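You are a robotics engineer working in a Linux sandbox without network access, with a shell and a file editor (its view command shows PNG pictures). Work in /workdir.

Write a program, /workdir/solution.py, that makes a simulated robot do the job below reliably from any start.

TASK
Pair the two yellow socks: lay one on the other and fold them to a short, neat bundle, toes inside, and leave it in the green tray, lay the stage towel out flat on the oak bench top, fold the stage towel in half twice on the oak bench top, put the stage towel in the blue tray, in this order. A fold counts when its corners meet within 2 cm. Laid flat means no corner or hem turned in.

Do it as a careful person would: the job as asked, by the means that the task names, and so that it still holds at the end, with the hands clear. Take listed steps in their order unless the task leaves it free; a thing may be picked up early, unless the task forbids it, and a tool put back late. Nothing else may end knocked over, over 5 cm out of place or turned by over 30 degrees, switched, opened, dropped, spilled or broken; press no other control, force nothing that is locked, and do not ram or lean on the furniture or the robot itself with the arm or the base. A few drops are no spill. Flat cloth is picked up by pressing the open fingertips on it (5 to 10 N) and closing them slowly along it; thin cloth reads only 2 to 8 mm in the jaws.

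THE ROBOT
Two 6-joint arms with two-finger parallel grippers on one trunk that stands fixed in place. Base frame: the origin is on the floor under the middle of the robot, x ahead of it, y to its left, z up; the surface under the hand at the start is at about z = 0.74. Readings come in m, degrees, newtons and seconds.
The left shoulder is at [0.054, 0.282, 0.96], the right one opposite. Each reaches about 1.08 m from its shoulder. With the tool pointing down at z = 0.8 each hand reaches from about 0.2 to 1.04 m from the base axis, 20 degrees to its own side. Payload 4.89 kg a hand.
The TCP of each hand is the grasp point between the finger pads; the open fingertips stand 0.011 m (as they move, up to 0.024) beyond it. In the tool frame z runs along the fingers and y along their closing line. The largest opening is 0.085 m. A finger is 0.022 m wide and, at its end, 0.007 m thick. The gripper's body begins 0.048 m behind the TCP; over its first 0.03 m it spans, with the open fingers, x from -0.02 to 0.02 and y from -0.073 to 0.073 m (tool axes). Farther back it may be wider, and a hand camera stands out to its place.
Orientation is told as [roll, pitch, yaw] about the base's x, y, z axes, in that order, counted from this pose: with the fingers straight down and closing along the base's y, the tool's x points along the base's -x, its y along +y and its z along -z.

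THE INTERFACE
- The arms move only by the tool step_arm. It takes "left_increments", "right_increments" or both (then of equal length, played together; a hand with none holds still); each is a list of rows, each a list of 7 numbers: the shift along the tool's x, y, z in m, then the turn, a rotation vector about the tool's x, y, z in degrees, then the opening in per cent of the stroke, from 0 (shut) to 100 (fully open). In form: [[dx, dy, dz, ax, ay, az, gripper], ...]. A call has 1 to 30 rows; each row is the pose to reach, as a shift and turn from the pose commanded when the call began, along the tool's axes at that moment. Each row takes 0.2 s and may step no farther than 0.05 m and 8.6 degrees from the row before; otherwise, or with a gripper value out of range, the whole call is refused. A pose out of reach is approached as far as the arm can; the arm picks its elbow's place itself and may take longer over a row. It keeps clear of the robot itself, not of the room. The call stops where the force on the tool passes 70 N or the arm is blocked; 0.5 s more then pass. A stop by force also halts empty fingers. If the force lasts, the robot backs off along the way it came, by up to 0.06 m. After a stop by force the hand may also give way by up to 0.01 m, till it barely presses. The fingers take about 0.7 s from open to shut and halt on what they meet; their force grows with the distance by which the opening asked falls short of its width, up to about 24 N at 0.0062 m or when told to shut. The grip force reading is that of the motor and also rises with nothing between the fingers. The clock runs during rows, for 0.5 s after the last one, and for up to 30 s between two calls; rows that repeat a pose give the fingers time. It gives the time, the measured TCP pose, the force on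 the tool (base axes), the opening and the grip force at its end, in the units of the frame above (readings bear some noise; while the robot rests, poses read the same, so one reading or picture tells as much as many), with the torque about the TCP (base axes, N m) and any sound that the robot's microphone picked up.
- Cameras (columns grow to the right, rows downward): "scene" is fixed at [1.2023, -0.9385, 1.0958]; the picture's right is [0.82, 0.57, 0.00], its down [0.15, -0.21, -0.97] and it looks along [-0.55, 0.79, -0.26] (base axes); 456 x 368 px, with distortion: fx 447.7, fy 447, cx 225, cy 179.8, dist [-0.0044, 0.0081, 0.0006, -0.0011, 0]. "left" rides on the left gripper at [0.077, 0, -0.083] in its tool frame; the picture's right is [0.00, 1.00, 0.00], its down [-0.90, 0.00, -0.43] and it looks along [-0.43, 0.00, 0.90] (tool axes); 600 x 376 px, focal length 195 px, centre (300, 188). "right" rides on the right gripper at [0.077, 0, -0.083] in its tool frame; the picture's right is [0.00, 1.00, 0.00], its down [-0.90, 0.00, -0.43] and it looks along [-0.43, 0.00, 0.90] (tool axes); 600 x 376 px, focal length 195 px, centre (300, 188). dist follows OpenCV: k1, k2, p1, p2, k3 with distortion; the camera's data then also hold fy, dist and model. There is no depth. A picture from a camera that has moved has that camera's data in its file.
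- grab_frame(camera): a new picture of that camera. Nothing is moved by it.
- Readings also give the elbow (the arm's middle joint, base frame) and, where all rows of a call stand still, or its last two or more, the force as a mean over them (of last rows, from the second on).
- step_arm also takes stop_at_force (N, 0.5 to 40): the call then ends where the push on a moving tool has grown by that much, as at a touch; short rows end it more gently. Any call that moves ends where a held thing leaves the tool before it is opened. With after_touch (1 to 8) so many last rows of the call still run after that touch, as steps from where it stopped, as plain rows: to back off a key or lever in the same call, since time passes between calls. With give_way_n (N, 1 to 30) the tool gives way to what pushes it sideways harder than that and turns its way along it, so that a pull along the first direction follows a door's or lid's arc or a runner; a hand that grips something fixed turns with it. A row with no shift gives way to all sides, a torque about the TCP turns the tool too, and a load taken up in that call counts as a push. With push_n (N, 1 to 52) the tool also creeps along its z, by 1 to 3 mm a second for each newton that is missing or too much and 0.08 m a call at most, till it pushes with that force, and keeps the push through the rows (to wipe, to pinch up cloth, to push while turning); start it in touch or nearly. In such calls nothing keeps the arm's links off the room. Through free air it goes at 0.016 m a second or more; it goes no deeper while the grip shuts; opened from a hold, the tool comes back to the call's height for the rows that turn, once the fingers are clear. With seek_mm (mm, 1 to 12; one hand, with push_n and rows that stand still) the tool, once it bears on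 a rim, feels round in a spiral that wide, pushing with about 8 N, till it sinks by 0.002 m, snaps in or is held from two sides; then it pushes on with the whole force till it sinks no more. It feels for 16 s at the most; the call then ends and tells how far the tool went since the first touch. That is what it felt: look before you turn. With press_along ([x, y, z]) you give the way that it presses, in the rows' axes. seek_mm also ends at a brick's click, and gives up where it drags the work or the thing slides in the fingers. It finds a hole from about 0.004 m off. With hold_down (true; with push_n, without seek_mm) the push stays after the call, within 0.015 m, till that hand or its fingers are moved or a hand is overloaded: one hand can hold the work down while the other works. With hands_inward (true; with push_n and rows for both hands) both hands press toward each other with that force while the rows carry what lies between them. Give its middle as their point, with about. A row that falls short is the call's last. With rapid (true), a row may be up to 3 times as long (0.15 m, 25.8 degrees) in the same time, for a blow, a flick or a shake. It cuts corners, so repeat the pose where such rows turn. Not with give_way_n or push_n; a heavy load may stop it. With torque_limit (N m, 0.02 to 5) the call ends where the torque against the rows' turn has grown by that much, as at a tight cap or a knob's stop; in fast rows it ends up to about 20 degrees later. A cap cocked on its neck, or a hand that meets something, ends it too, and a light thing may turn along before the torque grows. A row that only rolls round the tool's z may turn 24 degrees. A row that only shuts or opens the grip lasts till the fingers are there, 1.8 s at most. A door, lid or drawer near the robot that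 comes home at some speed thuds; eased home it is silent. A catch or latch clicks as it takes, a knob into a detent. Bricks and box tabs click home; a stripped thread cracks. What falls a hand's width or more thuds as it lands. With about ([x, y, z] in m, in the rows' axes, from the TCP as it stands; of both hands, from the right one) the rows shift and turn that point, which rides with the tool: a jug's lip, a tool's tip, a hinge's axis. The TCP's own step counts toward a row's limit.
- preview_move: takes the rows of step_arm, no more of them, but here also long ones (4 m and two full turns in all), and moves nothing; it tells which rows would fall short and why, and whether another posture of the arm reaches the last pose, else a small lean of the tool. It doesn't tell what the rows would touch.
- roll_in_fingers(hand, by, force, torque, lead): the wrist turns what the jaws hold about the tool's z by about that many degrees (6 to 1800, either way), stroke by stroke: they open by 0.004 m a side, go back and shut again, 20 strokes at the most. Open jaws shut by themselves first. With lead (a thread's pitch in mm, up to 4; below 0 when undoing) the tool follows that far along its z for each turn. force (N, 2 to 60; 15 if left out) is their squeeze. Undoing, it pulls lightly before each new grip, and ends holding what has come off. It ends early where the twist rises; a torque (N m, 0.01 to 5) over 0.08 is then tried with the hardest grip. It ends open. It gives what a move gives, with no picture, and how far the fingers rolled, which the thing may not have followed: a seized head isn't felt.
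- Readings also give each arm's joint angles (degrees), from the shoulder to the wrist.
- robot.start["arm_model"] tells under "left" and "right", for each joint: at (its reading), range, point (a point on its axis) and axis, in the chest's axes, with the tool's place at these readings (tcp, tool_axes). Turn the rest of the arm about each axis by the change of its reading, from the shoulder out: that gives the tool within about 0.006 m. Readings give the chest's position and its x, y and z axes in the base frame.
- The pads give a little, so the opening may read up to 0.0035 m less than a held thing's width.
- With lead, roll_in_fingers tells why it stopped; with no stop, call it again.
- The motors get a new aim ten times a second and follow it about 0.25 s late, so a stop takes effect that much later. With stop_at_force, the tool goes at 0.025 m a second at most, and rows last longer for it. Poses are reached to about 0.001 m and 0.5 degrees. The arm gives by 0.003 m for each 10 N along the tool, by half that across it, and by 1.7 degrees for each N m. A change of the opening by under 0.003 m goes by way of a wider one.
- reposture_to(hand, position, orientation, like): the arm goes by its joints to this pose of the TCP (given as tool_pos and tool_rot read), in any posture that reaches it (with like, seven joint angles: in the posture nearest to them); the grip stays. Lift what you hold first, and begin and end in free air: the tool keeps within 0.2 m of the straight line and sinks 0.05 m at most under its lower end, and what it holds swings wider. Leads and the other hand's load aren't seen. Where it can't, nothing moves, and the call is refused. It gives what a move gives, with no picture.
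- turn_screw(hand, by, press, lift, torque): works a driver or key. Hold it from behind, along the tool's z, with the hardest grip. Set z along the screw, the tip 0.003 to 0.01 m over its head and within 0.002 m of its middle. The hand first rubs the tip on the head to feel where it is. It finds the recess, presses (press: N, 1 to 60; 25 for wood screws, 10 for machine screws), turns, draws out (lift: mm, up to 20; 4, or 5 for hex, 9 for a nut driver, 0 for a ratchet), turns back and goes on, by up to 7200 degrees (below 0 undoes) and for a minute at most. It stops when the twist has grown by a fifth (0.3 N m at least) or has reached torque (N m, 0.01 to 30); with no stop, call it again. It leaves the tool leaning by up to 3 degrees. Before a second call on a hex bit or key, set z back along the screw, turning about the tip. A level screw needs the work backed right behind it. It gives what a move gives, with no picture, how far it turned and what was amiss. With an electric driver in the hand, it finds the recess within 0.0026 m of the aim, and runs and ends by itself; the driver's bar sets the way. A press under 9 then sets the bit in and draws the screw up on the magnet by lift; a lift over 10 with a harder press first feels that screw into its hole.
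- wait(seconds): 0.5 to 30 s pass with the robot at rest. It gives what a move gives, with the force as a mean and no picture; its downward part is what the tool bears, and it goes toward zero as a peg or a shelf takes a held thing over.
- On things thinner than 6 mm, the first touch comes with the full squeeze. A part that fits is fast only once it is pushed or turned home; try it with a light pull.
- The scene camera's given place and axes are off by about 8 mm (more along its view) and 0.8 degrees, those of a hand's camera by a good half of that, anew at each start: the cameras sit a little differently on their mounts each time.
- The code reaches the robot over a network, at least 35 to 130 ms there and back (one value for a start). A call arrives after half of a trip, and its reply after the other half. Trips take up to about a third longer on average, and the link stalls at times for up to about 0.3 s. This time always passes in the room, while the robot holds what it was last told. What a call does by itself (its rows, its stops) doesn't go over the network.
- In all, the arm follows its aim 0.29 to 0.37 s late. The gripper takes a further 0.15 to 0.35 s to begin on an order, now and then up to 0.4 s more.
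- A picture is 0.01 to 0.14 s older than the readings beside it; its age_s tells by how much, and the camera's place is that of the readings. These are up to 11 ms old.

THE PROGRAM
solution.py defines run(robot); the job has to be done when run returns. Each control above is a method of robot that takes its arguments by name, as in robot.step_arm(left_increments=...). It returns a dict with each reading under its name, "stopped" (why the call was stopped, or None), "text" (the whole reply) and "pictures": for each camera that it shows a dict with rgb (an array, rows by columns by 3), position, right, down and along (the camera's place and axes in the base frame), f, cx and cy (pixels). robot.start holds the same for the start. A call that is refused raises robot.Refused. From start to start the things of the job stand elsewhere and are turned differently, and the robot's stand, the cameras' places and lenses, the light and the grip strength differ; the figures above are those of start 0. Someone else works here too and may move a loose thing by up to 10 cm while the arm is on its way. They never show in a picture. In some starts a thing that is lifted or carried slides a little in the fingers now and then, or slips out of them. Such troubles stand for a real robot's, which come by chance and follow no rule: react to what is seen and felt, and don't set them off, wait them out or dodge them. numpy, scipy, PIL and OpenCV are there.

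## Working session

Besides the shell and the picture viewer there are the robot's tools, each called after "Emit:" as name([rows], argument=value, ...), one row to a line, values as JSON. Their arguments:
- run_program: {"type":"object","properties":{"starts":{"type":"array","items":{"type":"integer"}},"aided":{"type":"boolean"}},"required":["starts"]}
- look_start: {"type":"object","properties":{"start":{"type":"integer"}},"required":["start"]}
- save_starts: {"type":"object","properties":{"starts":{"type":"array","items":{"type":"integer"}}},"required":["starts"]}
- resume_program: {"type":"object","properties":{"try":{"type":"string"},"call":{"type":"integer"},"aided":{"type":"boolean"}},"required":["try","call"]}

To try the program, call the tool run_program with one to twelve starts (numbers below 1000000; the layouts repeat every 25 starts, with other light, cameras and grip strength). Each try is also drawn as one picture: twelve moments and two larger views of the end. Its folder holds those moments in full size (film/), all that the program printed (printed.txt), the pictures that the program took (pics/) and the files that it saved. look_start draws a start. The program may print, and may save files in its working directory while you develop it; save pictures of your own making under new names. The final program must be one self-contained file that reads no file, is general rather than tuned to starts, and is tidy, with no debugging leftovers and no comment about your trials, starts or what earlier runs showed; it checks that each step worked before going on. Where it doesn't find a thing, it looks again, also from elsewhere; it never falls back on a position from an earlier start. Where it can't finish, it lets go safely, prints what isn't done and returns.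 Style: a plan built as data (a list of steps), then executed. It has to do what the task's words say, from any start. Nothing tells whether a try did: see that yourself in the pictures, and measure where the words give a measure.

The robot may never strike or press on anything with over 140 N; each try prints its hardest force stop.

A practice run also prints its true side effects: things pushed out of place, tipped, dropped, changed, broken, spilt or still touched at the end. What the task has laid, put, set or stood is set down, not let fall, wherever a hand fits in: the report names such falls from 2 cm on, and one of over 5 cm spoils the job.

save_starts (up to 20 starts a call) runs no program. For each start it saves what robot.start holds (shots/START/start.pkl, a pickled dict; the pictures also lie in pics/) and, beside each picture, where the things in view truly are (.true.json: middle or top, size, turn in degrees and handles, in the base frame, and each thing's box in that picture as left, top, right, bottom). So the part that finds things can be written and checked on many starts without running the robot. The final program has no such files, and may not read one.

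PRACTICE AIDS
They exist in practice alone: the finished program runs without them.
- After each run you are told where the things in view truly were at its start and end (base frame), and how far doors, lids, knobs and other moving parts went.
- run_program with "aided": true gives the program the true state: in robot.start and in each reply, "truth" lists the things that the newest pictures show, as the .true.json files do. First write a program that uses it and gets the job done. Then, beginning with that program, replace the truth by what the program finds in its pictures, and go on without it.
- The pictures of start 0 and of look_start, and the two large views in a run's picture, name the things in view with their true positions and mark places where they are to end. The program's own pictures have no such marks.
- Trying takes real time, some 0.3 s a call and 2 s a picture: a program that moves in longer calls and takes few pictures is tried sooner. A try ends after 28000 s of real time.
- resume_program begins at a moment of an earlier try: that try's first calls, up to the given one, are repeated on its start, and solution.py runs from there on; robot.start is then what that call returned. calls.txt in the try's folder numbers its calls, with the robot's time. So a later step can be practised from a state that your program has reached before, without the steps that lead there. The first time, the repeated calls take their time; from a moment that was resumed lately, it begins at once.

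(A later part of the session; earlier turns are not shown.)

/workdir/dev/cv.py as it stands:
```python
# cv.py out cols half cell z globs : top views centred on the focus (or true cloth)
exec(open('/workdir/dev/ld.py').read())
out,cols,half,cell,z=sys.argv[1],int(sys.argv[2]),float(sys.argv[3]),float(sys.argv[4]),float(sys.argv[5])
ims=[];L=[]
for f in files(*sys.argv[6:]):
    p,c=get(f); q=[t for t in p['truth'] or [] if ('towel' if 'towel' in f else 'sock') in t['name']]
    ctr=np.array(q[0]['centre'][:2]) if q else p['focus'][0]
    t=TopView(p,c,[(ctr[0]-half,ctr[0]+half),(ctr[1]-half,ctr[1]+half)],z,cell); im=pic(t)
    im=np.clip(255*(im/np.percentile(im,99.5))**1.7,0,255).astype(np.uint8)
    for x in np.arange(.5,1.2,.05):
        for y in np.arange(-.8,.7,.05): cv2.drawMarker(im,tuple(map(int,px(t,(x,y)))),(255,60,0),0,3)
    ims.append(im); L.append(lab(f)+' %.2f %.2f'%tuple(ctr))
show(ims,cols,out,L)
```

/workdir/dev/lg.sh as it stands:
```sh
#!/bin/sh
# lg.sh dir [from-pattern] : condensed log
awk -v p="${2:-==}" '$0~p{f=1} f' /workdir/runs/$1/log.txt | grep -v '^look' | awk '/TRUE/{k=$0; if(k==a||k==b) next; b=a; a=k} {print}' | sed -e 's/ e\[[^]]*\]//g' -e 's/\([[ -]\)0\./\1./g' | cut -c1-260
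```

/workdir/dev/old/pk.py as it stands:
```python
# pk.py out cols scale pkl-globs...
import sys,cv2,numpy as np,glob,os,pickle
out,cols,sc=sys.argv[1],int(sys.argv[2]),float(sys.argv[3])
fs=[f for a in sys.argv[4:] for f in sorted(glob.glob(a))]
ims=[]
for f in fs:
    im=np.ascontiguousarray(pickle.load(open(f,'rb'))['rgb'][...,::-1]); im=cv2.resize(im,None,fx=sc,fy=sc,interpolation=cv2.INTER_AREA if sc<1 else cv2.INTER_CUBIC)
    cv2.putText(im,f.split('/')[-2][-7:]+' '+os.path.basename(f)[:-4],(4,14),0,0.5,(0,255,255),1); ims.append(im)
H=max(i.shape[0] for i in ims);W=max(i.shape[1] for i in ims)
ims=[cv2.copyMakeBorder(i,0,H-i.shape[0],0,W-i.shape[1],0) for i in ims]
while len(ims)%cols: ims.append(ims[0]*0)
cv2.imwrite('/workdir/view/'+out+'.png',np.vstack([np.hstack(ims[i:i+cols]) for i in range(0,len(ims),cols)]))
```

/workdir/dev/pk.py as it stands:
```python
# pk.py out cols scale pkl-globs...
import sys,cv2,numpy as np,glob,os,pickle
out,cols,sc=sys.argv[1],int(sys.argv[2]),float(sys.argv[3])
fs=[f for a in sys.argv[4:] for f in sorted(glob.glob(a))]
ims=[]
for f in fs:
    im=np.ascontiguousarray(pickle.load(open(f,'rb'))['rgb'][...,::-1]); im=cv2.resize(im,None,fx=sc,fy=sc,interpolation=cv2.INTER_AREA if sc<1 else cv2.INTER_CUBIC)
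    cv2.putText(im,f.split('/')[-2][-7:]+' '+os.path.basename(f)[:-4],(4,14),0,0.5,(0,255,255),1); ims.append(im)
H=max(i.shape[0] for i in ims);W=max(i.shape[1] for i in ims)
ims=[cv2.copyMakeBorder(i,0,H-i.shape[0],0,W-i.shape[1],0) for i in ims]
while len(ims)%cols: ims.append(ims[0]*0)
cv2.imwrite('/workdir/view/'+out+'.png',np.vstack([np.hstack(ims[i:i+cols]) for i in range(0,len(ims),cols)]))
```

```bash
cd /workdir; for s in 13 29 48; do echo "#### $s"; dev/lg.sh 020_start$s '== spread' | head -42; done; echo "### 19"; dev/lg.sh 020_start19 | head -30
```

```text
#### 13
== spread_towel
[48.7 +5] n14   l: [.855, .414, 1.06] s180 l[.0, .0] F[.0, -.2, .6] gap .0 r: [.55, -.377, 1.05] s180 l[.0, .0] F[-.1, .4, .1] gap .0
   TRUE  [.809, .452, .768] [[.643, .362, .754], [.913, .337, .75], [.929, .497, .771], [.73, .52, .751]] top .826 sides [.271, .161, .2, .18]
find heap [.846, .414] .42 area .049 cut .0
corners [[[.642, .362], .838, 1, 66.0], [[.912, .338], .808, -1, 108.0], [[.96, .502], .515, 1, -120.0]]
grip left .01 [-5.706, -1.854] [.028, .04, 6] 18.0
[53.6 +8] n10   l: [.9, .349, .87] s108 l[-6.0, -2.0] F[.4, .7, -.1] gap 40.0 r: [.55, -.377, 1.05] s180 l[.0, .0] F[.1, .2, .1] gap .0
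confirm .015 .012
[55.5 +4] n5   l: [.9, .349, .75] s108 l[-6.0, -2.0] F[-.1, .3, .1] gap 40.0
[59.4 +12] n11 {'push_n': 7.0}  l: [.887, .345, .75] s108 l[-6.0, -2.0] F[.6, .7, 7.1] gap 3.3
[60.5 +5] n2   l: [.887, .345, .762] s108 l[-6.0, -2.0] F[.6, .3, 1.2] gap 2.9
[66.8 +23] n27   l: [.926, .34, .761] s108 l[-6.0, -2.0] F[-.2, .7, .6] gap 2.9 r: [.683, .31, .9] s100 l[9.0, 11.0] F[-.9, -.5, -.2] gap .0
   TRUE  [.815, .451, .767] [[.655, .34, .753], [.93, .328, .775], [.939, .499, .772], [.729, .52, .75]] top .826 sides [.275, .171, .211, .195]
corners [[[.656, .337], .807, 1, 78.0]]
[68.8 +9] n3   l: [.94, .339, .76] s108 l[-6.0, -2.0] F[.8, -.5, -.6] gap 2.9 r: [.677, .287, .9] s100 l[6.0, 7.0] F[.4, -.5, .4] gap .0
   TRUE  [.819, .449, .766] [[.668, .325, .753], [.945, .326, .775], [.939, .499, .772], [.709, .5, .766]] top .825 sides [.277, .173, .23, .18]
corners [[[.668, .322], .829, 1, 84.0]]
[70.7 +9] n3   l: [.955, .338, .76] s108 l[-3.0, -2.0] F[-.5, .1, .1] gap 2.9 r: [.688, .272, .9] s100 l[6.0, 7.0] F[.2, -.4, .1] gap .0
   TRUE  [.822, .448, .766] [[.681, .313, .753], [.958, .325, .775], [.939, .499, .773], [.717, .508, .764]] top .825 sides [.277, .175, .222, .198]
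corners [[[.682, .313], .562, 1, 90.0]]
[72.8 +9] n3   l: [.97, .336, .76] s108 l[-.0, -2.0] F[-.4, -.2, .8] gap 2.9 r: [.702, .263, .9] s100 l[7.0, 7.0] F[-.3, -.8, .3] gap .0
   TRUE  [.826, .446, .766] [[.697, .3, .753], [.973, .324, .775], [.939, .499, .772], [.714, .501, .762]] top .826 sides [.277, .178, .225, .202]
corners []
TROUBLE the second corner is not in sight
[76.6 +15] n7   l: [.97, .336, .86] s108 l[3.0, -3.0] F[.4, .0, .3] gap 30.4 r: [.702, .263, .9] s100 l[7.0, 7.0] F[.4, -.5, .3] gap 30.0
VERDICT lay the towel out flat None
[81.3 +6] n16   l: [.855, .414, 1.06] s180 l[.0, .0] F[.9, -.1, .4] gap .0 r: [.55, -.377, 1.05] s180 l[.0, .0] F[.1, .2, -.4] gap .0
   TRUE  [.826, .446, .766] [[.696, .3, .753], [.984, .339, .765], [.939, .499, .772], [.714, .501, .762]] top .826 sides [.291, .166, .225, .202]
find heap [.846, .414] .42 area .06 cut .13
[82.8 +3] n3   l: [.821, .418, 1.14] s180 l[.0, .0] F[-.3, .2, -.5] gap .0 r: [.55, -.377, 1.05] s180 l[.0, .0] F[-.4, .7, .1] gap .0
find heap [.824, .418] .5 area .059 cut .155
[84.3 +3] n3   l: [.809, .418, 1.22] s180 l[4.0, -.0] F[.0, .1, .1] gap .0 r: [.55, -.377, 1.05] s180 l[.0, .0] F[-.4, .5, .2] gap .0
find heap [.824, .418] .58 area .059 cut .159
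corners [[[.99, .34], .85, -1, 108.0], [[.958, .506], .566, 1, -120.0]]
TROUBLE no two corners of the towel lie open
[89.5 +8] n5   l: [.809, .418, 1.22] s180 l[4.0, -.0] F[.0, .3, .1] gap 30.1 r: [.55, -.377, 1.05] s180 l[.0, .0] F[-.1, .1, -.5] gap 29.8
VERDICT lay the towel out flat None
[91.3 +3] n5   l: [.855, .414, 1.06] s180 l[.0, .0] F[.6, .0, .8] gap .1 r: [.55, -.377, 1.05] s180 l[.0, .0] F[-.5, .0, .0] gap .0
find heap [.846, .414] .42 area .06 cut .135
[92.8 +3] n3   l: [.821, .418, 1.14] s180 l[.0, .0] F[-.2, .0, -.4] gap .1 r: [.55, -.377, 1.05] s180 l[.0, .0] F[.3, -1.1, .8] gap .0
find heap [.824, .418] .5 area .059 cut .155
[94.2 +3] n3   l: [.808, .418, 1.22] s180 l[4.0, -.0] F[.2, -.6, -.8] gap .1 r: [.55, -.377, 1.05] s180 l[.0, .0] F[.6, -.2, .9] gap .0
#### 29
== spread_towel
[44.1 +4] n11   l: [.846, .324, 1.06] s180 l[.0, .0] F[-.5, .2, -.9] gap .0 r: [.55, -.454, 1.05] s180 l[.0, .0] F[.5, .4, -.4] gap .0
   TRUE  [.808, .353, .767] [[.641, .26, .754], [.916, .244, .748], [.929, .396, .772], [.729, .421, .75]] top .826 sides [.275, .153, .202, .183]
find heap [.836, .324] .42 area .05 cut .068
corners [[[.914, .246], .837, -1, 114.0], [[.638, .256], .825, 1, 72.0]]
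grip left .015 [-.6, -13.403] [.028, .04, 6] 24.0
[48.7 +8] n10   l: [.901, .256, .87] s114 l[-1.0, -13.0] F[-.8, -.6, -.3] gap 40.4 r: [.55, -.454, 1.05] s180 l[.0, .0] F[.8, -.2, .6] gap .0
confirm .008 .012
[50.4 +4] n5   l: [.901, .256, .75] s114 l[-1.0, -13.0] F[.6, .5, -.7] gap 40.4
[53.3 +8] n11 {'push_n': 7.0}  l: [.888, .25, .75] s114 l[-1.0, -13.0] F[-.6, .8, 7.6] gap 2.5
[54.3 +4] n2   l: [.888, .25, .762] s114 l[-1.0, -13.0] F[.1, .5, -.2] gap 2.5
[60.5 +22] n27   l: [.928, .248, .761] s114 l[-1.0, -13.0] F[.6, .1, .4] gap 2.5 r: [.679, .206, .9] s100 l[.0, .0] F[-.2, -.3, .5] gap .0
   TRUE  [.81, .349, .766] [[.655, .232, .753], [.934, .233, .762], [.934, .395, .772], [.676, .375, .751]] top .826 sides [.279, .162, .259, .145]
corners [[[.652, .229], .756, 1, 84.0]]
[62.3 +9] n3   l: [.943, .247, .761] s114 l[-1.0, -13.0] F[.4, .0, .2] gap 2.5 r: [.673, .179, .9] s100 l[.0, .0] F[-.4, .9, 1.1] gap .0
   TRUE  [.814, .348, .766] [[.669, .222, .753], [.949, .233, .762], [.934, .395, .772], [.703, .399, .766]] top .826 sides [.28, .163, .231, .18]
corners [[[.666, .222], .617, 1, 90.0]]
[64.1 +8] n3   l: [.958, .246, .761] s114 l[-1.0, -13.0] F[.6, 1.4, .2] gap 2.5 r: [.687, .173, .9] s100 l[.0, .0] F[.4, -.3, .1] gap .0
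   TRUE  [.818, .347, .767] [[.683, .212, .754], [.965, .232, .762], [.933, .395, .772], [.712, .406, .765]] top .825 sides [.283, .166, .221, .196]
corners []
TROUBLE the second corner is not in sight
[68.0 +14] n7   l: [.958, .246, .86] s114 l[1.0, -14.0] F[.2, -.2, .4] gap 29.8 r: [.687, .173, .9] s100 l[.0, .0] F[-.7, .7, -.5] gap 29.8
VERDICT lay the towel out flat None
[72.5 +7] n16   l: [.846, .324, 1.06] s180 l[.0, .0] F[-.3, -.6, -.5] gap .0 r: [.55, -.454, 1.05] s180 l[.0, .0] F[.1, .6, -.6] gap .0
   TRUE  [.818, .347, .766] [[.683, .212, .754], [.975, .243, .759], [.934, .395, .771], [.712, .406, .765]] top .825 sides [.294, .157, .222, .196]
find heap [.836, .324] .42 area .057 cut .133
[73.8 +3] n3   l: [.809, .321, 1.14] s180 l[.0, .0] F[.0, -.5, -.1] gap .0 r: [.55, -.454, 1.05] s180 l[.0, .0] F[.3, -1.0, -.5] gap .0
find heap [.812, .321] .5 area .056 cut .159
[75.1 +3] n3   l: [.796, .321, 1.22] s180 l[3.0, -.0] F[.0, -.5, -.2] gap .0 r: [.55, -.454, 1.05] s180 l[.0, .0] F[-.4, .7, .0] gap .0
find heap [.812, .321] .58 area .056 cut .165
corners [[[.976, .244], .847, -1, 102.0]]
TROUBLE no two corners of the towel lie open
[79.4 +7] n5   l: [.796, .321, 1.22] s180 l[3.0, -.0] F[.5, -1.3, -.5] gap 30.3 r: [.55, -.454, 1.05] s180 l[.0, .0] F[-.5, -.2, .6] gap 30.3
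VERDICT lay the towel out flat None
[81.0 +3] n5   l: [.846, .324, 1.06] s180 l[.0, .0] F[1.2, .5, -.4] gap .0 r: [.55, -.454, 1.05] s180 l[.0, .0] F[-.4, .5, -.5] gap .2
find heap [.836, .324] .42 area .057 cut .145
[82.3 +3] n3   l: [.809, .321, 1.14] s180 l[.0, .0] F[.0, .2, -.5] gap .0 r: [.55, -.454, 1.05] s180 l[.0, .0] F[.0, .7, .4] gap .2
find heap [.812, .321] .5 area .056 cut .16
[83.6 +3] n3   l: [.796, .321, 1.22] s180 l[3.0, -.0] F[-.7, .9, .4] gap .0 r: [.55, -.454, 1.05] s180 l[.0, .0] F[.3, .3, -.9] gap .2
find heap [.812, .321] .58 area .056 cut .16
corners [[[.976, .244], .843, -1, 102.0]]
TROUBLE no two corners of the towel lie open
#### 48
== spread_towel
[46.2 +6] n11   l: [.827, .28, 1.06] s180 l[.0, .0] F[-.1, .0, .1] gap .1 r: [.55, -.522, 1.05] s180 l[.0, .0] F[.2, .0, .4] gap .0
   TRUE  [.808, .302, .768] [[.642, .208, .754], [.916, .19, .747], [.937, .338, .783], [.729, .37, .75]] top .827 sides [.275, .149, .21, .184]
find heap [.817, .28] .42 area .049 cut .141
[47.8 +3] n3   l: [.79, .279, 1.14] s180 l[.0, .0] F[.2, -.7, -.2] gap .1 r: [.55, -.522, 1.05] s180 l[.0, .0] F[.2, -.4, .0] gap .0
find heap [.793, .279] .5 area .049 cut .133
[49.7 +4] n3   l: [.777, .278, 1.22] s180 l[1.0, -.0] F[.4, -.4, 1.1] gap .1 r: [.55, -.522, 1.05] s180 l[.0, .0] F[.4, -.4, .5] gap .0
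find heap [.793, .278] .58 area .049 cut .132
corners [[[.64, .21], .802, 1, 66.0], [[.916, .192], .737, -1, 114.0]]
grip left .008 [-.6, -13.403] [.028, .04, 6] 24.0
[54.9 +11] n10   l: [.903, .201, .87] s114 l[-1.0, -13.0] F[-.1, -.2, .4] gap 40.4 r: [.55, -.522, 1.05] s180 l[.0, .0] F[.5, .4, .1] gap .0
confirm .015 .011
[56.9 +4] n5   l: [.903, .201, .75] s114 l[-1.0, -13.0] F[1.0, .6, -.5] gap 40.4
[60.0 +8] n11 {'push_n': 7.0}  l: [.89, .196, .75] s114 l[-1.0, -13.0] F[1.6, -.1, 6.1] gap 7.4
[62.0 +8] n2   l: [.89, .196, .762] s114 l[-1.0, -13.0] F[-.6, .4, .6] gap 2.7
grip right .004 [-.835, -9.088] [.028, .037, 3] 141.0
[68.4 +23] n27   l: [.89, .194, .76] s114 l[-1.0, -13.0] F[-.1, .3, -.8] gap 2.7 r: [.649, .161, .9] s100 l[.0, .0] F[.3, -.1, -.9] gap .0
   TRUE  [.8, .298, .766] [[.629, .207, .753], [.894, .182, .762], [.929, .345, .77], [.72, .367, .75]] top .826 sides [.266, .167, .21, .184]
corners [[[.628, .208], .87, 1, 66.0]]
[70.5 +10] n3   l: [.905, .193, .759] s114 l[-1.0, -13.0] F[.2, .5, .4] gap 2.7 r: [.649, .158, .9] s100 l[.0, .0] F[.4, -.4, -.4] gap .0
   TRUE  [.801, .298, .766] [[.63, .205, .753], [.909, .181, .763], [.929, .345, .77], [.72, .367, .75]] top .826 sides [.28, .165, .21, .185]
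corners [[[.63, .203], .815, 1, 72.0]]
[72.6 +12] n3   l: [.919, .192, .759] s114 l[-1.0, -13.0] F[-.3, -.1, -.4] gap 2.7 r: [.651, .153, .9] s100 l[.0, .0] F[-.2, .3, .2] gap .0
   TRUE  [.804, .297, .766] [[.638, .195, .753], [.924, .179, .762], [.929, .345, .77], [.677, .333, .75]] top .825 sides [.286, .166, .252, .143]
corners [[[.636, .196], .804, 1, 72.0]]
[74.7 +13] n3   l: [.934, .191, .759] s114 l[-1.0, -13.0] F[-.3, -.1, .3] gap 2.7 r: [.657, .146, .9] s100 l[.0, .0] F[.1, -.3, -.1] gap .0
   TRUE  [.807, .296, .766] [[.65, .182, .753], [.939, .178, .762], [.929, .345, .769], [.719, .367, .75]] top .825 sides [.289, .167, .211, .197]
corners [[[.65, .182], .586, 1, 84.0]]
TROUBLE no room to take the towel
[83.2 +30] n7   l: [.934, .191, .86] s114 l[-1.0, -13.0] F[-1.3, -.5, .2] gap 30.4 r: [.657, .146, .9] s100 l[.0, .0] F[-.9, .4, -.2] gap 30.1
VERDICT lay the towel out flat None
[87.5 +7] n17   l: [.827, .28, 1.06] s180 l[.0, .0] F[1.0, -.7, -1.0] gap .0 r: [.55, -.522, 1.05] s180 l[.0, .0] F[-.3, -.1, .6] gap .0
   TRUE  [.807, .296, .765] [[.65, .182, .753], [.941, .177, .761], [.93, .345, .769], [.719, .367, .75]] top .824 sides [.291, .168, .212, .197]
find heap [.817, .28] .42 area .055 cut .245
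[89.1 +3] n3   l: [.796, .271, 1.14] s180 l[.0, .0] F[-.4, .3, -.7] gap .0 r: [.55, -.522, 1.05] s180 l[.0, .0] F[.4, -1.3, -.1] gap .0
find heap [.799, .271] .5 area .055 cut .242
[90.8 +4] n3   l: [.784, .27, 1.22] s180 l[3.0, -1.0] F[-.5, -.5, .9] gap .0 r: [.55, -.522, 1.05] s180 l[.0, .0] F[.5, .5, -.8] gap .0
find heap [.799, .27] .58 area .055 cut .244
corners [[[.648, .179], .56, 1, 84.0]]
TROUBLE no two corners of the towel lie open
[96.1 +9] n5   l: [.784, .27, 1.22] s180 l[3.0, -1.0] F[-.2, -1.0, .0] gap 30.0 r: [.55, -.522, 1.05] s180 l[.0, .0] F[.2, -.4, .2] gap 29.9
VERDICT lay the towel out flat None
### 19
== find_boxes
[2.7 +3] n10   l: [.8, .37, 1.22] s180 l[3.0, -.0] F[1.0, .1, .6] gap .1 r: [.8, -.37, 1.22] s180 l[3.0, .0] F[.4, .3, .2] gap .1
   TRUE  [.939, .017, .742] [[.915, -.163, .745], [.995, -.177, .742], [.89, .183, .745], [.829, .171, .745]] top .749 sides [.081, .375, .062, .345]
   TRUE  [.68, -.041, .743] [[.654, -.241, .742], [.73, -.215, .746], [.764, .128, .746], [.703, .132, .742]] top .751 sides [.08, .345, .061, .376]
[7.4 +8] n13   l: [.797, -.017, .89] s180 l[.0, .0] F[-.4, -1.0, -.5] gap 85.2 r: [.55, -.437, 1.05] s180 l[.0, .0] F[.2, -.3, -.6] gap .1
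[11.1 +7] n13   l: [.55, .403, 1.05] s180 l[.0, .0] F[.6, .3, .3] gap .2 r: [.797, -.017, .89] s180 l[.0, .0] F[-.3, .4, -.5] gap 85.2
{'basket': [[.849, .398], [.465, .33], .0], 'blue': [[.689, -.415], [.222, .282], .0], 'green': [[.941, -.373], [.164, .197], -4.399]} [[.0, .001, .001], [.001, -.001, -.0]]
VERDICT find the trays and the basket good
== clear_socks
[13.6 +5] n7   l: [.55, .403, 1.05] s180 l[.0, .0] F[-.1, .0, .3] gap .2 r: [.81, -.017, 1.12] s180 l[9.0, 5.0] F[.2, .5, -.2] gap .1
find socks [.81, -.017] .48 area .06 cut .141
[15.9 +5] n3   l: [.55, .403, 1.05] s180 l[.0, .0] F[-.2, .2, -.2] gap .2 r: [.817, -.007, 1.2] s180 l[18.0, 10.0] F[.1, .7, .5] gap .1
find socks [.83, -.007] .56 area .039 cut .092
socks [[[.952, -.167], 79.993, 1, .002]] 1.141
TROUBLE the socks do not lie flat
[18.1 +4] n5   l: [.55, .403, 1.05] s180 l[.0, .0] F[.3, -.4, .4] gap 29.7 r: [.817, -.007, 1.2] s180 l[18.0, 10.0] F[.4, .9, -.8] gap 30.4
VERDICT clear None
[19.4 +2] n3   l: [.55, .403, 1.05] s180 l[.0, .0] F[.1, -.3, .8] gap .0 r: [.81, -.017, 1.12] s180 l[9.0, 5.0] F[-.1, .1, -.1] gap .0
find socks [.81, -.017] .48 area .06 cut .141
[20.9 +4] n3   l: [.55, .403, 1.05] s180 l[.0, .0] F[-.3, .6, -.6] gap .0 r: [.818, -.007, 1.2] s180 l[18.0, 10.0] F[.3, .3, .6] gap .0
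find socks [.831, -.007] .56 area .039 cut .093
socks [[[.951, -.167], 79.898, 1, .002]] 1.146
TROUBLE the socks do not lie flat
[24.1 +5] n5   l: [.55, .403, 1.05] s180 l[.0, .0] F[.2, -.2, .7] gap 29.9 r: [.818, -.007, 1.2] s180 l[19.0, 10.0] F[.1, .7, .3] gap 30.4
VERDICT clear None
[25.4 +2] n3   l: [.55, .403, 1.05] s180 l[.0, .0] F[.7, .9, -.3] gap .1 r: [.81, -.017, 1.12] s180 l[9.0, 5.0] F[-.5, .2, .2] gap .2
find socks [.81, -.017] .48 area .061 cut .137
[26.8 +4] n3   l: [.55, .403, 1.05] s180 l[.0, .0] F[.3, .2, -.9] gap .1 r: [.816, -.007, 1.2] s180 l[18.0, 10.0] F[-.7, -.5, .9] gap .2
find socks [.828, -.007] .56 area .039 cut .094
socks [[[.951, -.167], 79.966, 1, .002]] 1.155
```

```bash
cd /workdir/dev; python3 pk.py a 3 0.72 '../runs/020_start13/v*spread*' '../runs/020_start29/v*spread*' '../runs/020_start48/v*spread*' ../runs/020_start19/v005*
```

```text
(no output)
```

View /workdir/view/a.png

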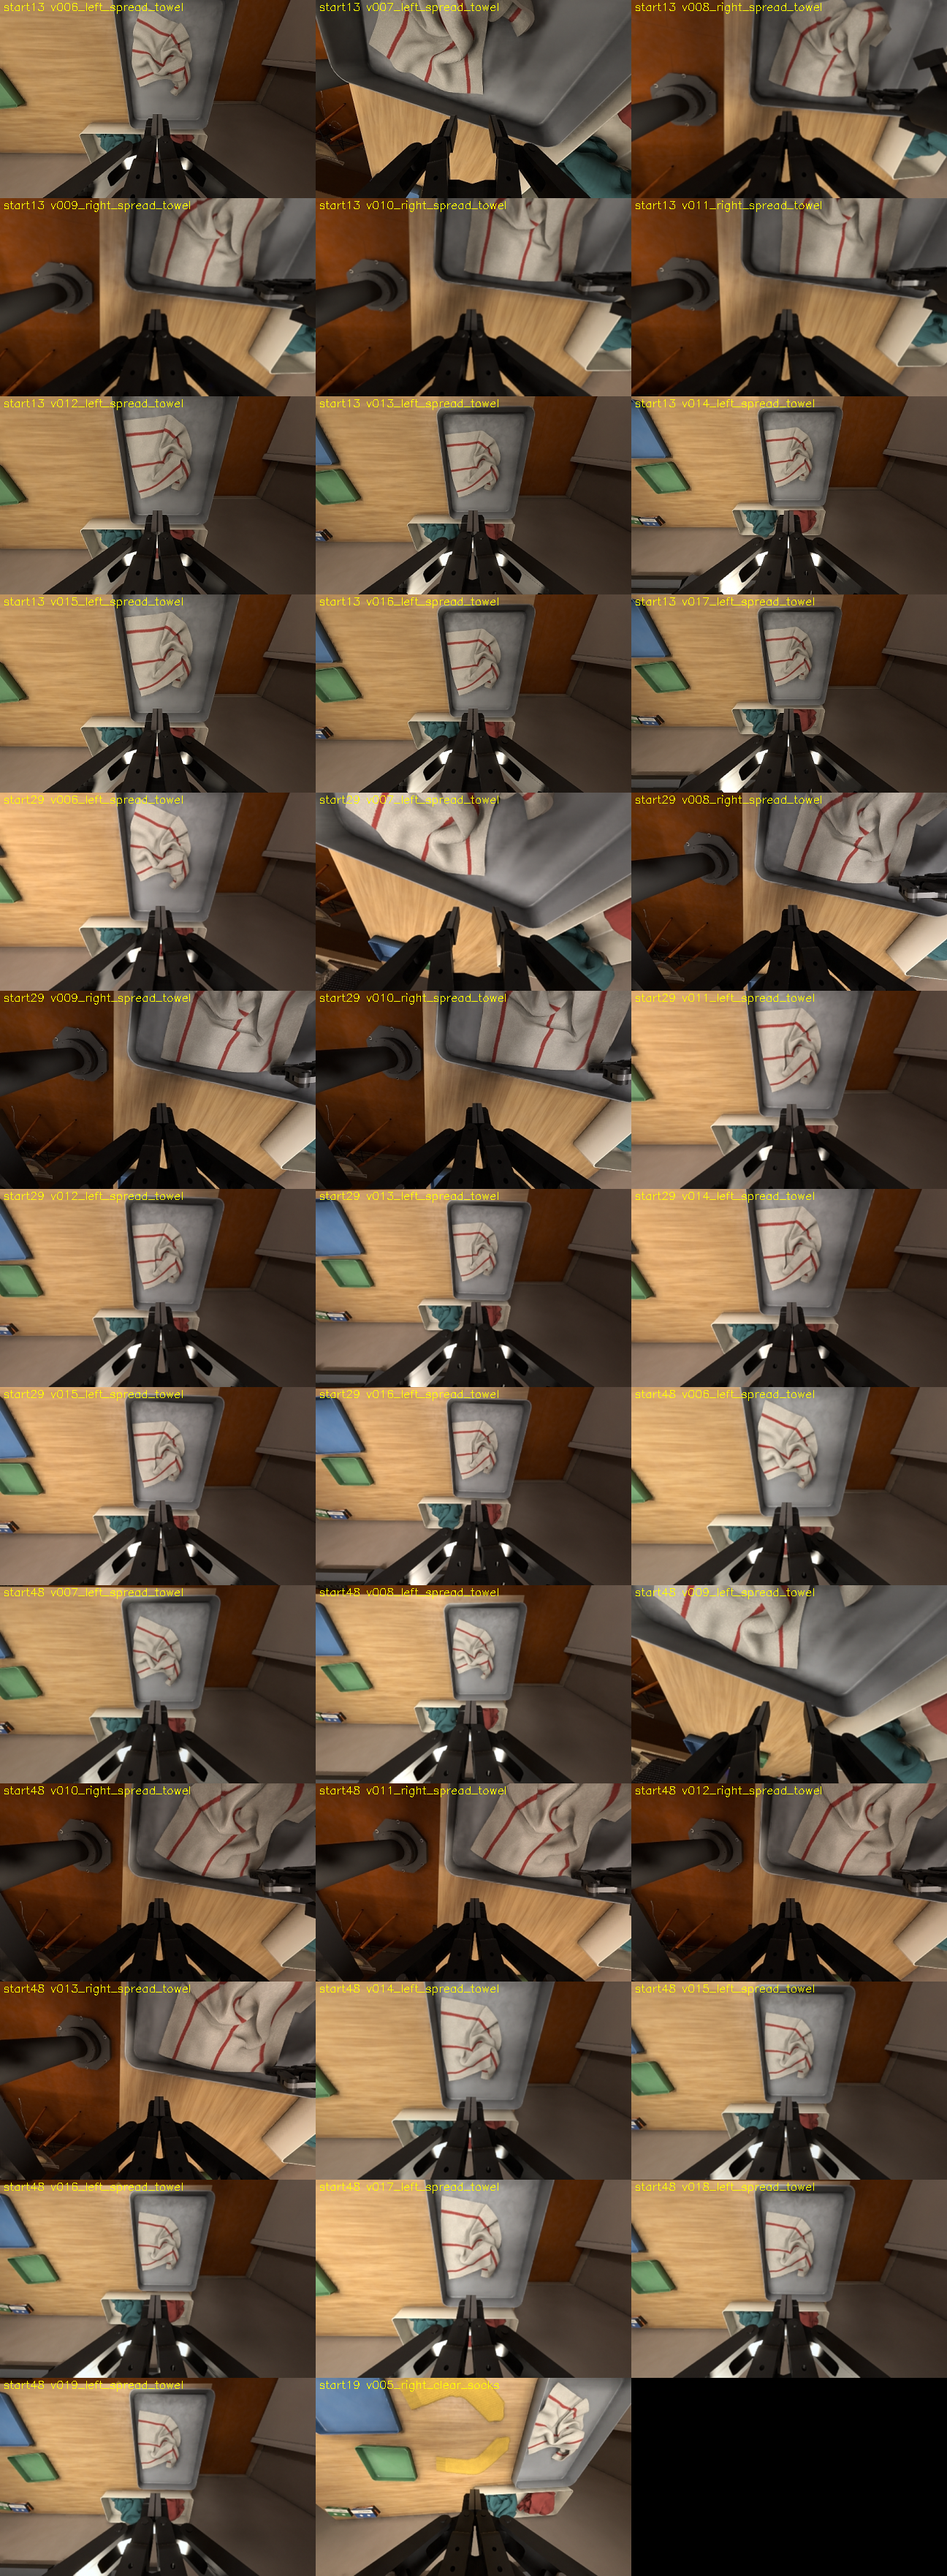

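```bash
cd /workdir; cat > dev/fl.sh <<'E'
#!/bin/sh
for d in "$@"; do echo "### $d"; /workdir/dev/lg.sh $d '== halve' | grep -E 'TRUE (held|released)|^tabs|TROUBLE|n2 .*r: |variant|mend' | sed -e 's/ s[0-9]* l\[[^]]*\]//g' | cut -c1-200; done
E
chmod +x dev/fl.sh; dev/fl.sh 020_start12 020_start8 020_start30 020_start45; cd dev; python3 cv.py a 4 .16 .001 .752 020_start12:halve 020_start8:halve 020_start30:halve 020_start45:halve 020_start12:quarter 020_start8:quarter 020_start30:quarter 020_start45:quarter 020_start12:stow 020_start8:stow
```

```text
### 020_start12
[100.8 +5] n2   l: [.59, .06, .757] F[.8, .1, -.5] gap 3.5 r: [.589, -.203, .757] F[.3, -.1, .7] gap 2.8
tabs {'left': .026, 'right': .013}
   TRUE held [.728, -.063, .747] [[.622, -.214, .745], [.837, -.211, .749], [.815, .087, .743], [.619, .084, .755]] top .772 sides [.215, .299, .196, .298]
   TRUE released [.728, -.063, .746] [[.622, -.214, .745], [.837, -.211, .747], [.822, .084, .762], [.617, .084, .752]] top .762 sides [.215, .295, .205, .298]
[133.5 +8] n2   l: [.635, -.189, .758] F[.4, .6, 1.0] gap 5.0 r: [.817, -.188, .758] F[-.3, .3, -.1] gap 5.6
tabs {'left': .013, 'right': .015}
   TRUE held [.728, -.001, .754] [[.616, -.063, .743], [.831, -.077, .761], [.83, .06, .759], [.618, .064, .746]] top .787 sides [.215, .137, .212, .127]
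   TRUE released [.729, .001, .753] [[.616, -.064, .744], [.831, -.077, .76], [.835, .077, .756], [.631, .08, .767]] top .774 sides [.215, .154, .204, .145]
[156.6 +5] n2   r: [.806, .006, .759] F[.6, -1.5, 3.0] gap 7.8
### 020_start8
[99.6 +5] n2   l: [.595, .149, .757] F[.3, .2, -.7] gap 6.7 r: [.608, -.111, .757] F[.4, -.2, -.5] gap 2.5
tabs {'left': .012, 'right': .011}
   TRUE held [.737, .048, .747] [[.636, -.105, .744], [.835, -.102, .747], [.83, .201, .756], [.631, .195, .756]] top .769 sides [.199, .303, .199, .3]
   TRUE released [.738, .048, .747] [[.636, -.105, .744], [.835, -.102, .749], [.844, .2, .758], [.631, .195, .756]] top .762 sides [.199, .302, .213, .3]
[126.4 +6] n2   l: [.655, -.08, .758] F[.4, .0, .2] gap 6.3 r: [.828, -.076, .758] F[-1.0, -.1, -.6] gap 6.0
tabs {'left': .015, 'right': .01}
   TRUE held [.73, .112, .754] [[.624, .048, .743], [.833, .045, .748], [.839, .178, .753], [.623, .169, .745]] top .791 sides [.209, .133, .216, .121]
   TRUE released [.73, .113, .753] [[.624, .048, .743], [.832, .043, .747], [.833, .198, .75], [.622, .188, .762]] top .774 sides [.208, .155, .211, .14]
[150.2 +7] n2   r: [.792, .102, .759] F[.2, .0, .8] gap 14.4
### 020_start30
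[109.7 +8] n2   l: [.604, .058, .757] F[-.4, -.4, .5] gap 3.1 r: [.595, -.199, .757] F[-.9, 1.1, -.3] gap 3.0
tabs {'left': .014, 'right': .01}
   TRUE held [.743, -.07, .747] [[.63, -.218, .746], [.845, -.222, .745], [.829, .075, .742], [.642, .081, .754]] top .767 sides [.215, .297, .187, .299]
   TRUE released [.744, -.07, .746] [[.63, -.218, .746], [.844, -.222, .744], [.851, .074, .758], [.64, .08, .751]] top .758 sides [.214, .296, .211, .298]
[139.8 +8] n2   l: [.647, -.194, .758] F[-.4, .2, -.3] gap 3.5 r: [.828, -.198, .758] F[-.3, -.4, .3] gap 5.7
tabs {'left': .012, 'right': .011}
   TRUE held [.747, -.008, .754] [[.633, -.068, .746], [.847, -.085, .76], [.854, .053, .753], [.637, .058, .746]] top .788 sides [.215, .138, .217, .126]
   TRUE released [.758, .013, .761] [[.649, -.064, .756], [.863, -.057, .749], [.856, .072, .758], [.655, .097, .76]] top .848 sides [.214, .129, .203, .161]
[165.7 +9] n2   r: [.836, .031, .759] F[.0, -.4, .2] gap 13.0
### 020_start45
[106.5 +6] n2   l: [.596, .052, .757] F[.7, -.9, .4] gap 3.5 r: [.589, -.212, .757] F[1.1, .7, -.1] gap 2.6
tabs {'left': .021, 'right': .01}
   TRUE held [.733, -.088, .747] [[.633, -.239, .758], [.84, -.237, .748], [.813, .06, .745], [.629, .058, .76]] top .77 sides [.207, .298, .184, .297]
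   TRUE released [.749, -.086, .746] [[.643, -.236, .743], [.867, -.228, .743], [.869, .061, .754], [.639, .062, .745]] top .758 sides [.224, .289, .23, .298]
[140.3 +8] n2   l: [.658, -.21, .758] F[-.4, .6, .3] gap 4.0 r: [.847, -.205, .758] F[-.3, -.3, .8] gap 3.3
tabs {'left': .032, 'right': .034}
   TRUE held [.739, -.055, .752] [[.636, -.117, .746], [.863, -.114, .746], [.866, .029, .754], [.634, .026, .746]] top .792 sides [.227, .143, .232, .143]
   TRUE released [.736, -.046, .751] [[.63, -.106, .746], [.858, -.114, .749], [.863, .035, .752], [.635, .037, .746]] top .783 sides [.228, .149, .228, .143]
[164.2 +7] n2   r: [.826, -.034, .759] F[.6, .6, .5] gap 13.2
```

View /workdir/view/a.png

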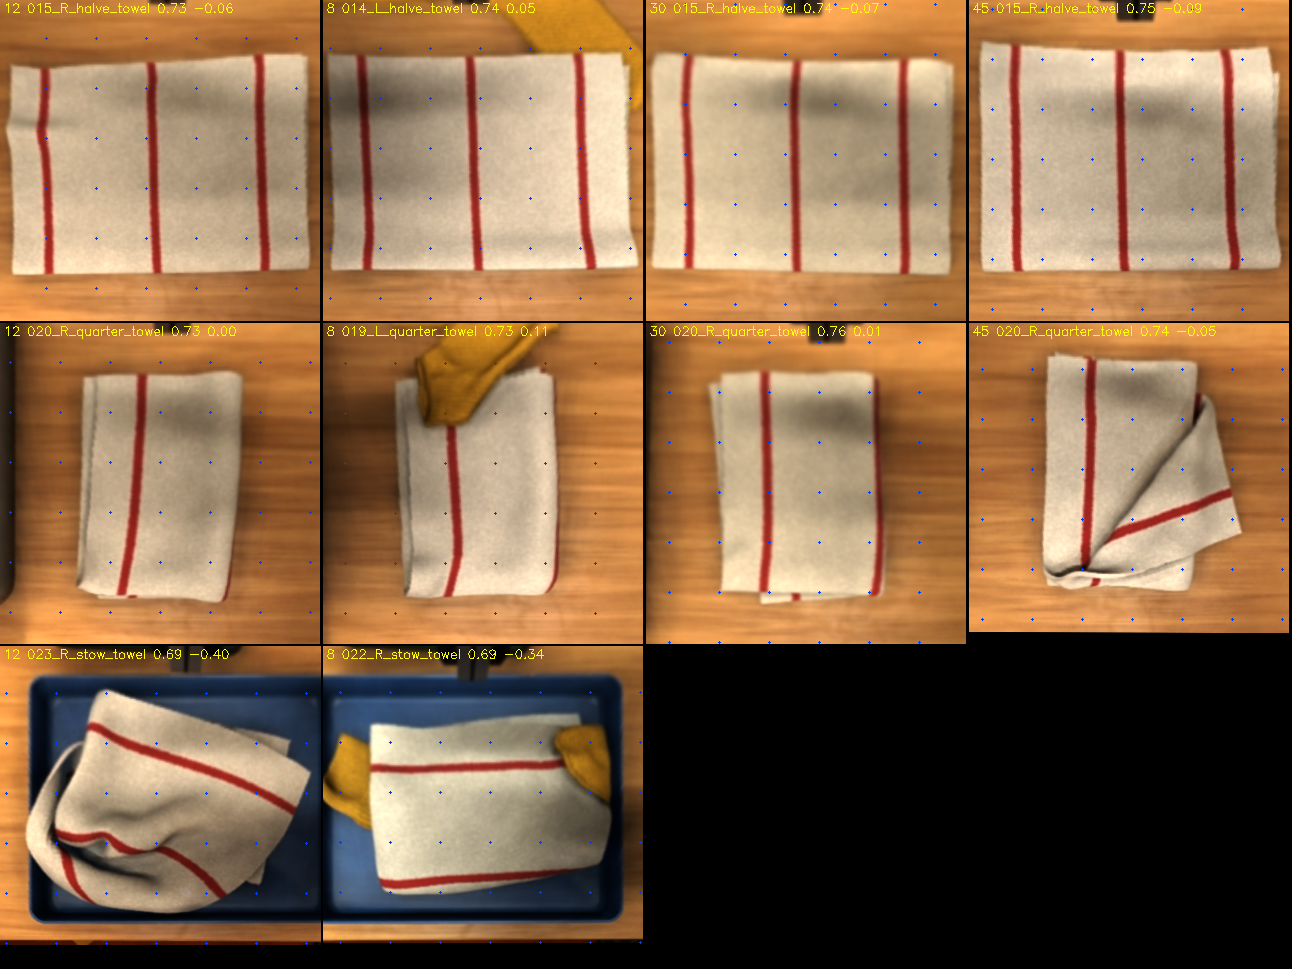

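```bash
cd /workdir; dev/lg.sh 020_start12 '== spread' | sed -e 's/ F\[[^]]*\]//g' | grep -v "^find\|^VERD\|^confirm" | cut -c1-190 | head -75
```

```text
== spread_towel
[44.3 +6] n11   l: [.839, .271, 1.06] s180 l[.0, .0] gap .2 r: [.55, -.489, 1.05] s180 l[.0, .0] gap .0
   TRUE  [.809, .352, .768] [[.645, .26, .754], [.912, .237, .749], [.929, .395, .772], [.73, .42, .751]] top .827 sides [.268, .159, .201, .181]
corners [[[.912, .237], .866, -1, 108.0], [[.642, .257], .864, 1, 72.0], [[.96, .393], .507, 1, -132.0]]
grip left .038 [-5.706, -1.854] [.028, .04, 6] 18.0
[48.8 +9] n10   l: [.9, .248, .87] s108 l[-6.0, -2.0] gap 39.9 r: [.55, -.489, 1.05] s180 l[.0, .0] gap .0
[50.5 +4] n5   l: [.9, .248, .75] s108 l[-6.0, -2.0] gap 39.9
[53.4 +13] n11 {'push_n': 7.0}  l: [.887, .244, .75] s108 l[-6.0, -2.0] gap 5.7
[55.0 +5] n2   l: [.887, .244, .762] s108 l[-6.0, -2.0] gap 3.0
[61.4 +20] n28   l: [.927, .242, .761] s108 l[-6.0, -2.0] gap 3.0 r: [.683, .206, .9] s100 l[.0, .0] gap .0
   TRUE  [.815, .349, .767] [[.658, .235, .753], [.932, .23, .775], [.938, .392, .783], [.728, .419, .75]] top .827 sides [.274, .162, .212, .197]
corners [[[.656, .233], .836, 1, 78.0]]
[63.2 +8] n3   l: [.942, .242, .761] s108 l[-3.0, -2.0] gap 3.0 r: [.677, .183, .9] s100 l[.0, .0] gap .0
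   TRUE  [.819, .348, .766] [[.672, .22, .753], [.947, .227, .777], [.939, .4, .773], [.726, .417, .751]] top .826 sides [.275, .173, .214, .204]
corners [[[.672, .216], .865, 1, 90.0]]
grip right .005 [3.0, .0] [.028, .037, 3] -180.0
[65.1 +8] n3   r: [.681, .23, .86] s90 l[3.0, .0] gap 36.5
[66.5 +5] n4   r: [.681, .23, .75] s90 l[3.0, .0] gap 36.5
[69.4 +12] n11 {'push_n': 7.0}  r: [.694, .23, .75] s90 l[3.0, .0] gap 6.6
[71.0 +8] n2   r: [.694, .23, .762] s90 l[3.0, .0] gap 3.2
[75.9 +22] n21   l: [.5, .056, 1.2] s180 l[.0, .0] gap 3.0 r: [.5, -.19, 1.2] s180 l[.0, .0] gap 2.6
[82.4 +28] n28   l: [.995, .056, .744] s180 l[22.0, -1.0] gap 3.0 r: [.995, -.19, .744] s180 l[11.0, .0] gap 2.6
[83.6 +5] n3   l: [.995, .056, .745] s180 l[22.0, -1.0] gap 9.4 r: [.995, -.19, .745] s180 l[11.0, .0] gap 9.7
[86.5 +6] n7   l: [.995, .096, .815] s180 l[22.0, -1.0] gap 17.9 r: [.995, -.23, .815] s180 l[11.0, .0] gap 18.1
[90.5 +5] n16   l: [.55, .351, 1.05] s180 l[.0, .0] gap .0 r: [.79, -.06, 1.08] s270 l[.0, .0] gap .0
   TRUE  [.785, -.074, .743] [[.572, -.22, .743], [1.001, -.226, .753], [1.007, .068, .746], [.571, .075, .745]] top .753 sides [.429, .294, .436, .295]
sheet [[.568, -.221], [1.002, -.232], [1.007, .064], [.569, .076]] sides [.434, .296, .438, .297] size [.447, .298] blunt .015 area .129
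== halve_towel
sheet [[.568, -.221], [1.002, -.232], [1.007, .064], [.569, .076]] sides [.434, .296, .438, .297] size [.447, .298] blunt .015 area .129
[94.7 +7] n17   l: [.574, .057, .85] s89 l[6.0, -.0] gap 38.0 r: [.573, -.202, .85] s269 l[6.0, -.0] gap 38.1
corner left [.572, .079] off [.003, .003]
corner right [.57, -.222] off [.003, -.001]
[96.3 +5] n4   l: [.577, .06, .745] s89 l[6.0, -.0] gap 38.0 r: [.575, -.203, .745] s269 l[6.0, -.0] gap 38.1
[99.1 +10] n11 {'push_n': 7.0}  l: [.59, .06, .745] s89 l[6.0, -.0] gap 4.4 r: [.589, -.203, .745] s269 l[6.0, -.0] gap 3.2
[100.8 +5] n2   l: [.59, .06, .757] s89 l[6.0, -.0] gap 3.5 r: [.589, -.203, .757] s269 l[6.0, -.0] gap 2.8
[105.3 +14] n19   l: [.575, .057, .93] s90 l[.0, .0] gap 3.5 r: [.575, -.201, .93] s270 l[.0, .0] gap 2.8
   TRUE  [.655, -.067, .794] [[.575, -.219, .927], [.837, -.21, .752], [.826, .086, .745], [.576, .074, .926]] top .945 sides [.262, .296, .25, .293]
corner left [.825, .084] off [-.001, .007]
corner right [.838, -.212] off [.012, .009]
tabs {'left': .026, 'right': .013}
[109.4 +16] n17   l: [.796, .068, .754] s92 l[.0, -.0] gap 3.5 r: [.82, -.19, .754] s272 l[.0, -.0] gap 2.8
   TRUE held [.728, -.063, .747] [[.622, -.214, .745], [.837, -.211, .749], [.815, .087, .743], [.619, .084, .755]] top .772 sides [.215, .299, .196, .298]
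[115.5 +18] n3   l: [.796, .068, .754] s92 l[.0, -.0] gap 10.5 r: [.82, -.19, .754] s272 l[.0, -.0] gap 9.8
[118.1 +8] n10   l: [.817, .069, .824] s92 l[.0, -.0] gap 50.6 r: [.841, -.189, .824] s272 l[.0, -.0] gap 50.8
   TRUE released [.728, -.063, .746] [[.622, -.214, .745], [.837, -.211, .747], [.822, .084, .762], [.617, .084, .752]] top .762 sides [.215, .295, .205, .298]
[119.6 +1] n4   l: [.817, .189, .9] s92 l[.0, -.0] gap 50.6 r: [.841, -.309, .9] s272 l[.0, -.0] gap 50.8
[122.8 +3] n13   l: [.55, .351, 1.05] s180 l[.0, .0] gap .0 r: [.745, -.065, .98] s180 l[.0, .0] gap .0
   TRUE  [.728, -.063, .746] [[.622, -.214, .745], [.837, -.211, .747], [.822, .084, .762], [.617, .084, .752]] top .762 sides [.215, .295, .205, .298]
sheet [[.618, -.216], [.838, -.213], [.824, .087], [.614, .085]] sides [.22, .3, .21, .301] size [.219, .306] blunt .009 area .065
== quarter_towel
sheet [[.618, -.216], [.838, -.213], [.824, .087], [.614, .085]] sides [.22, .3, .21, .301] size [.219, .306] blunt .009 area .065
[126.8 +6] n16   l: [.637, -.209, .85] s181 l[28.0, 7.0] gap 42.9 r: [.819, -.206, .85] s181 l[-.0, 6.0] gap 42.9
corner left [.616, -.211] off [-.002, .005]
corner right [.837, -.21] off [-.001, .003]
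[128.3 +4] n4   l: [.635, -.204, .746] s181 l[28.0, 7.0] gap 42.9 r: [.818, -.203, .746] s181 l[-.0, 6.0] gap 42.9
[131.8 +16] n11 {'push_n': 7.0}  l: [.635, -.189, .746] s181 l[28.0, 7.0] gap 10.7 r: [.817, -.188, .746] s181 l[-.0, 6.0] gap 7.2
[133.5 +8] n2   l: [.635, -.189, .758] s181 l[28.0, 7.0] gap 5.0 r: [.817, -.188, .758] s181 l[-.0, 6.0] gap 5.6
[136.9 +14] n14   l: [.635, -.089, .855] s181 l[28.0, 1.0] gap 5.0 r: [.813, -.088, .855] s181 l[.0, .0] gap 5.6
   TRUE  [.729, -.049, .776] [[.617, -.102, .75], [.834, -.111, .763], [.829, .062, .761], [.616, .061, .753]] top .874 sides [.217, .173, .213, .163]
corner left [.617, .067] off [.005, .012]
corner right [.831, .067] off [.003, .01]
tabs {'left': .013, 'right': .015}
[139.7 +12] n10   l: [.635, .043, .763] s180 l[28.0, 1.0] gap 5.0 r: [.813, .04, .763] s180 l[.0, .0] gap 5.6
   TRUE held [.728, -.001, .754] [[.616, -.063, .743], [.831, -.077, .761], [.83, .06, .759], [.618, .064, .746]] top .787 sides [.215, .137, .212, .127]
[141.0 +6] n3   l: [.635, .043, .764] s180 l[28.0, 1.0] gap 11.9 r: [.814, .04, .764] s180 l[.0, .0] gap 12.4
[143.7 +9] n10   l: [.635, .057, .834] s180 l[28.0, 1.0] gap 40.2 r: [.814, .054, .834] s180 l[.0, .0] gap 40.4
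   TRUE released [.729, .001, .753] [[.616, -.064, .744], [.831, -.077, .76], [.835, .077, .756], [.631, .08, .767]] top .774 sides [.215, .154, .204, .145]
[145.2 +2] n4   l: [.635, .177, .9] s180 l[28.0, 1.0] gap 40.1 r: [.814, -.066, .9] s180 l[.0, .0] gap 40.4
[147.2 +2] n7   l: [.55, .351, 1.05] s180 l[.0, .0] gap .0 r: [.748, -.007, .97] s180 l[.0, .0] gap .1
   TRUE  [.729, .001, .753] [[.616, -.064, .744], [.831, -.077, .76], [.835, .077, .756], [.631, .08, .767]] top .774 sides [.215, .154, .204, .145]
sheet [[.61, -.063], [.842, -.083], [.835, .077], [.619, .084]] sides [.233, .16, .217, .147] size [.231, .159] blunt .013 area .035
== stow_towel
[150.4 +6] n12   l: [.55, .351, 1.05] s180 l[.0, .0] gap .0 r: [.826, .005, .86] s268 l[-6.0, 1.0] gap 55.3
[152.0 +4] n4   r: [.826, .005, .747] s268 l[-8.0, .0] gap 55.3
[155.5 +16] n11 {'push_n': 7.0}  r: [.806, .006, .747] s268 l[-8.0, .0] gap 7.8
```

```bash
cd /workdir/dev; python3 cv.py a 4 .25 .0016 .744 020_start12:spread 020_start8:spread 020_start30:spread 020_start45:spread  020_start12:halve@2 020_start8:halve@2 020_start30:halve@2 020_start45:halve@2
```

```text
(no output)
```

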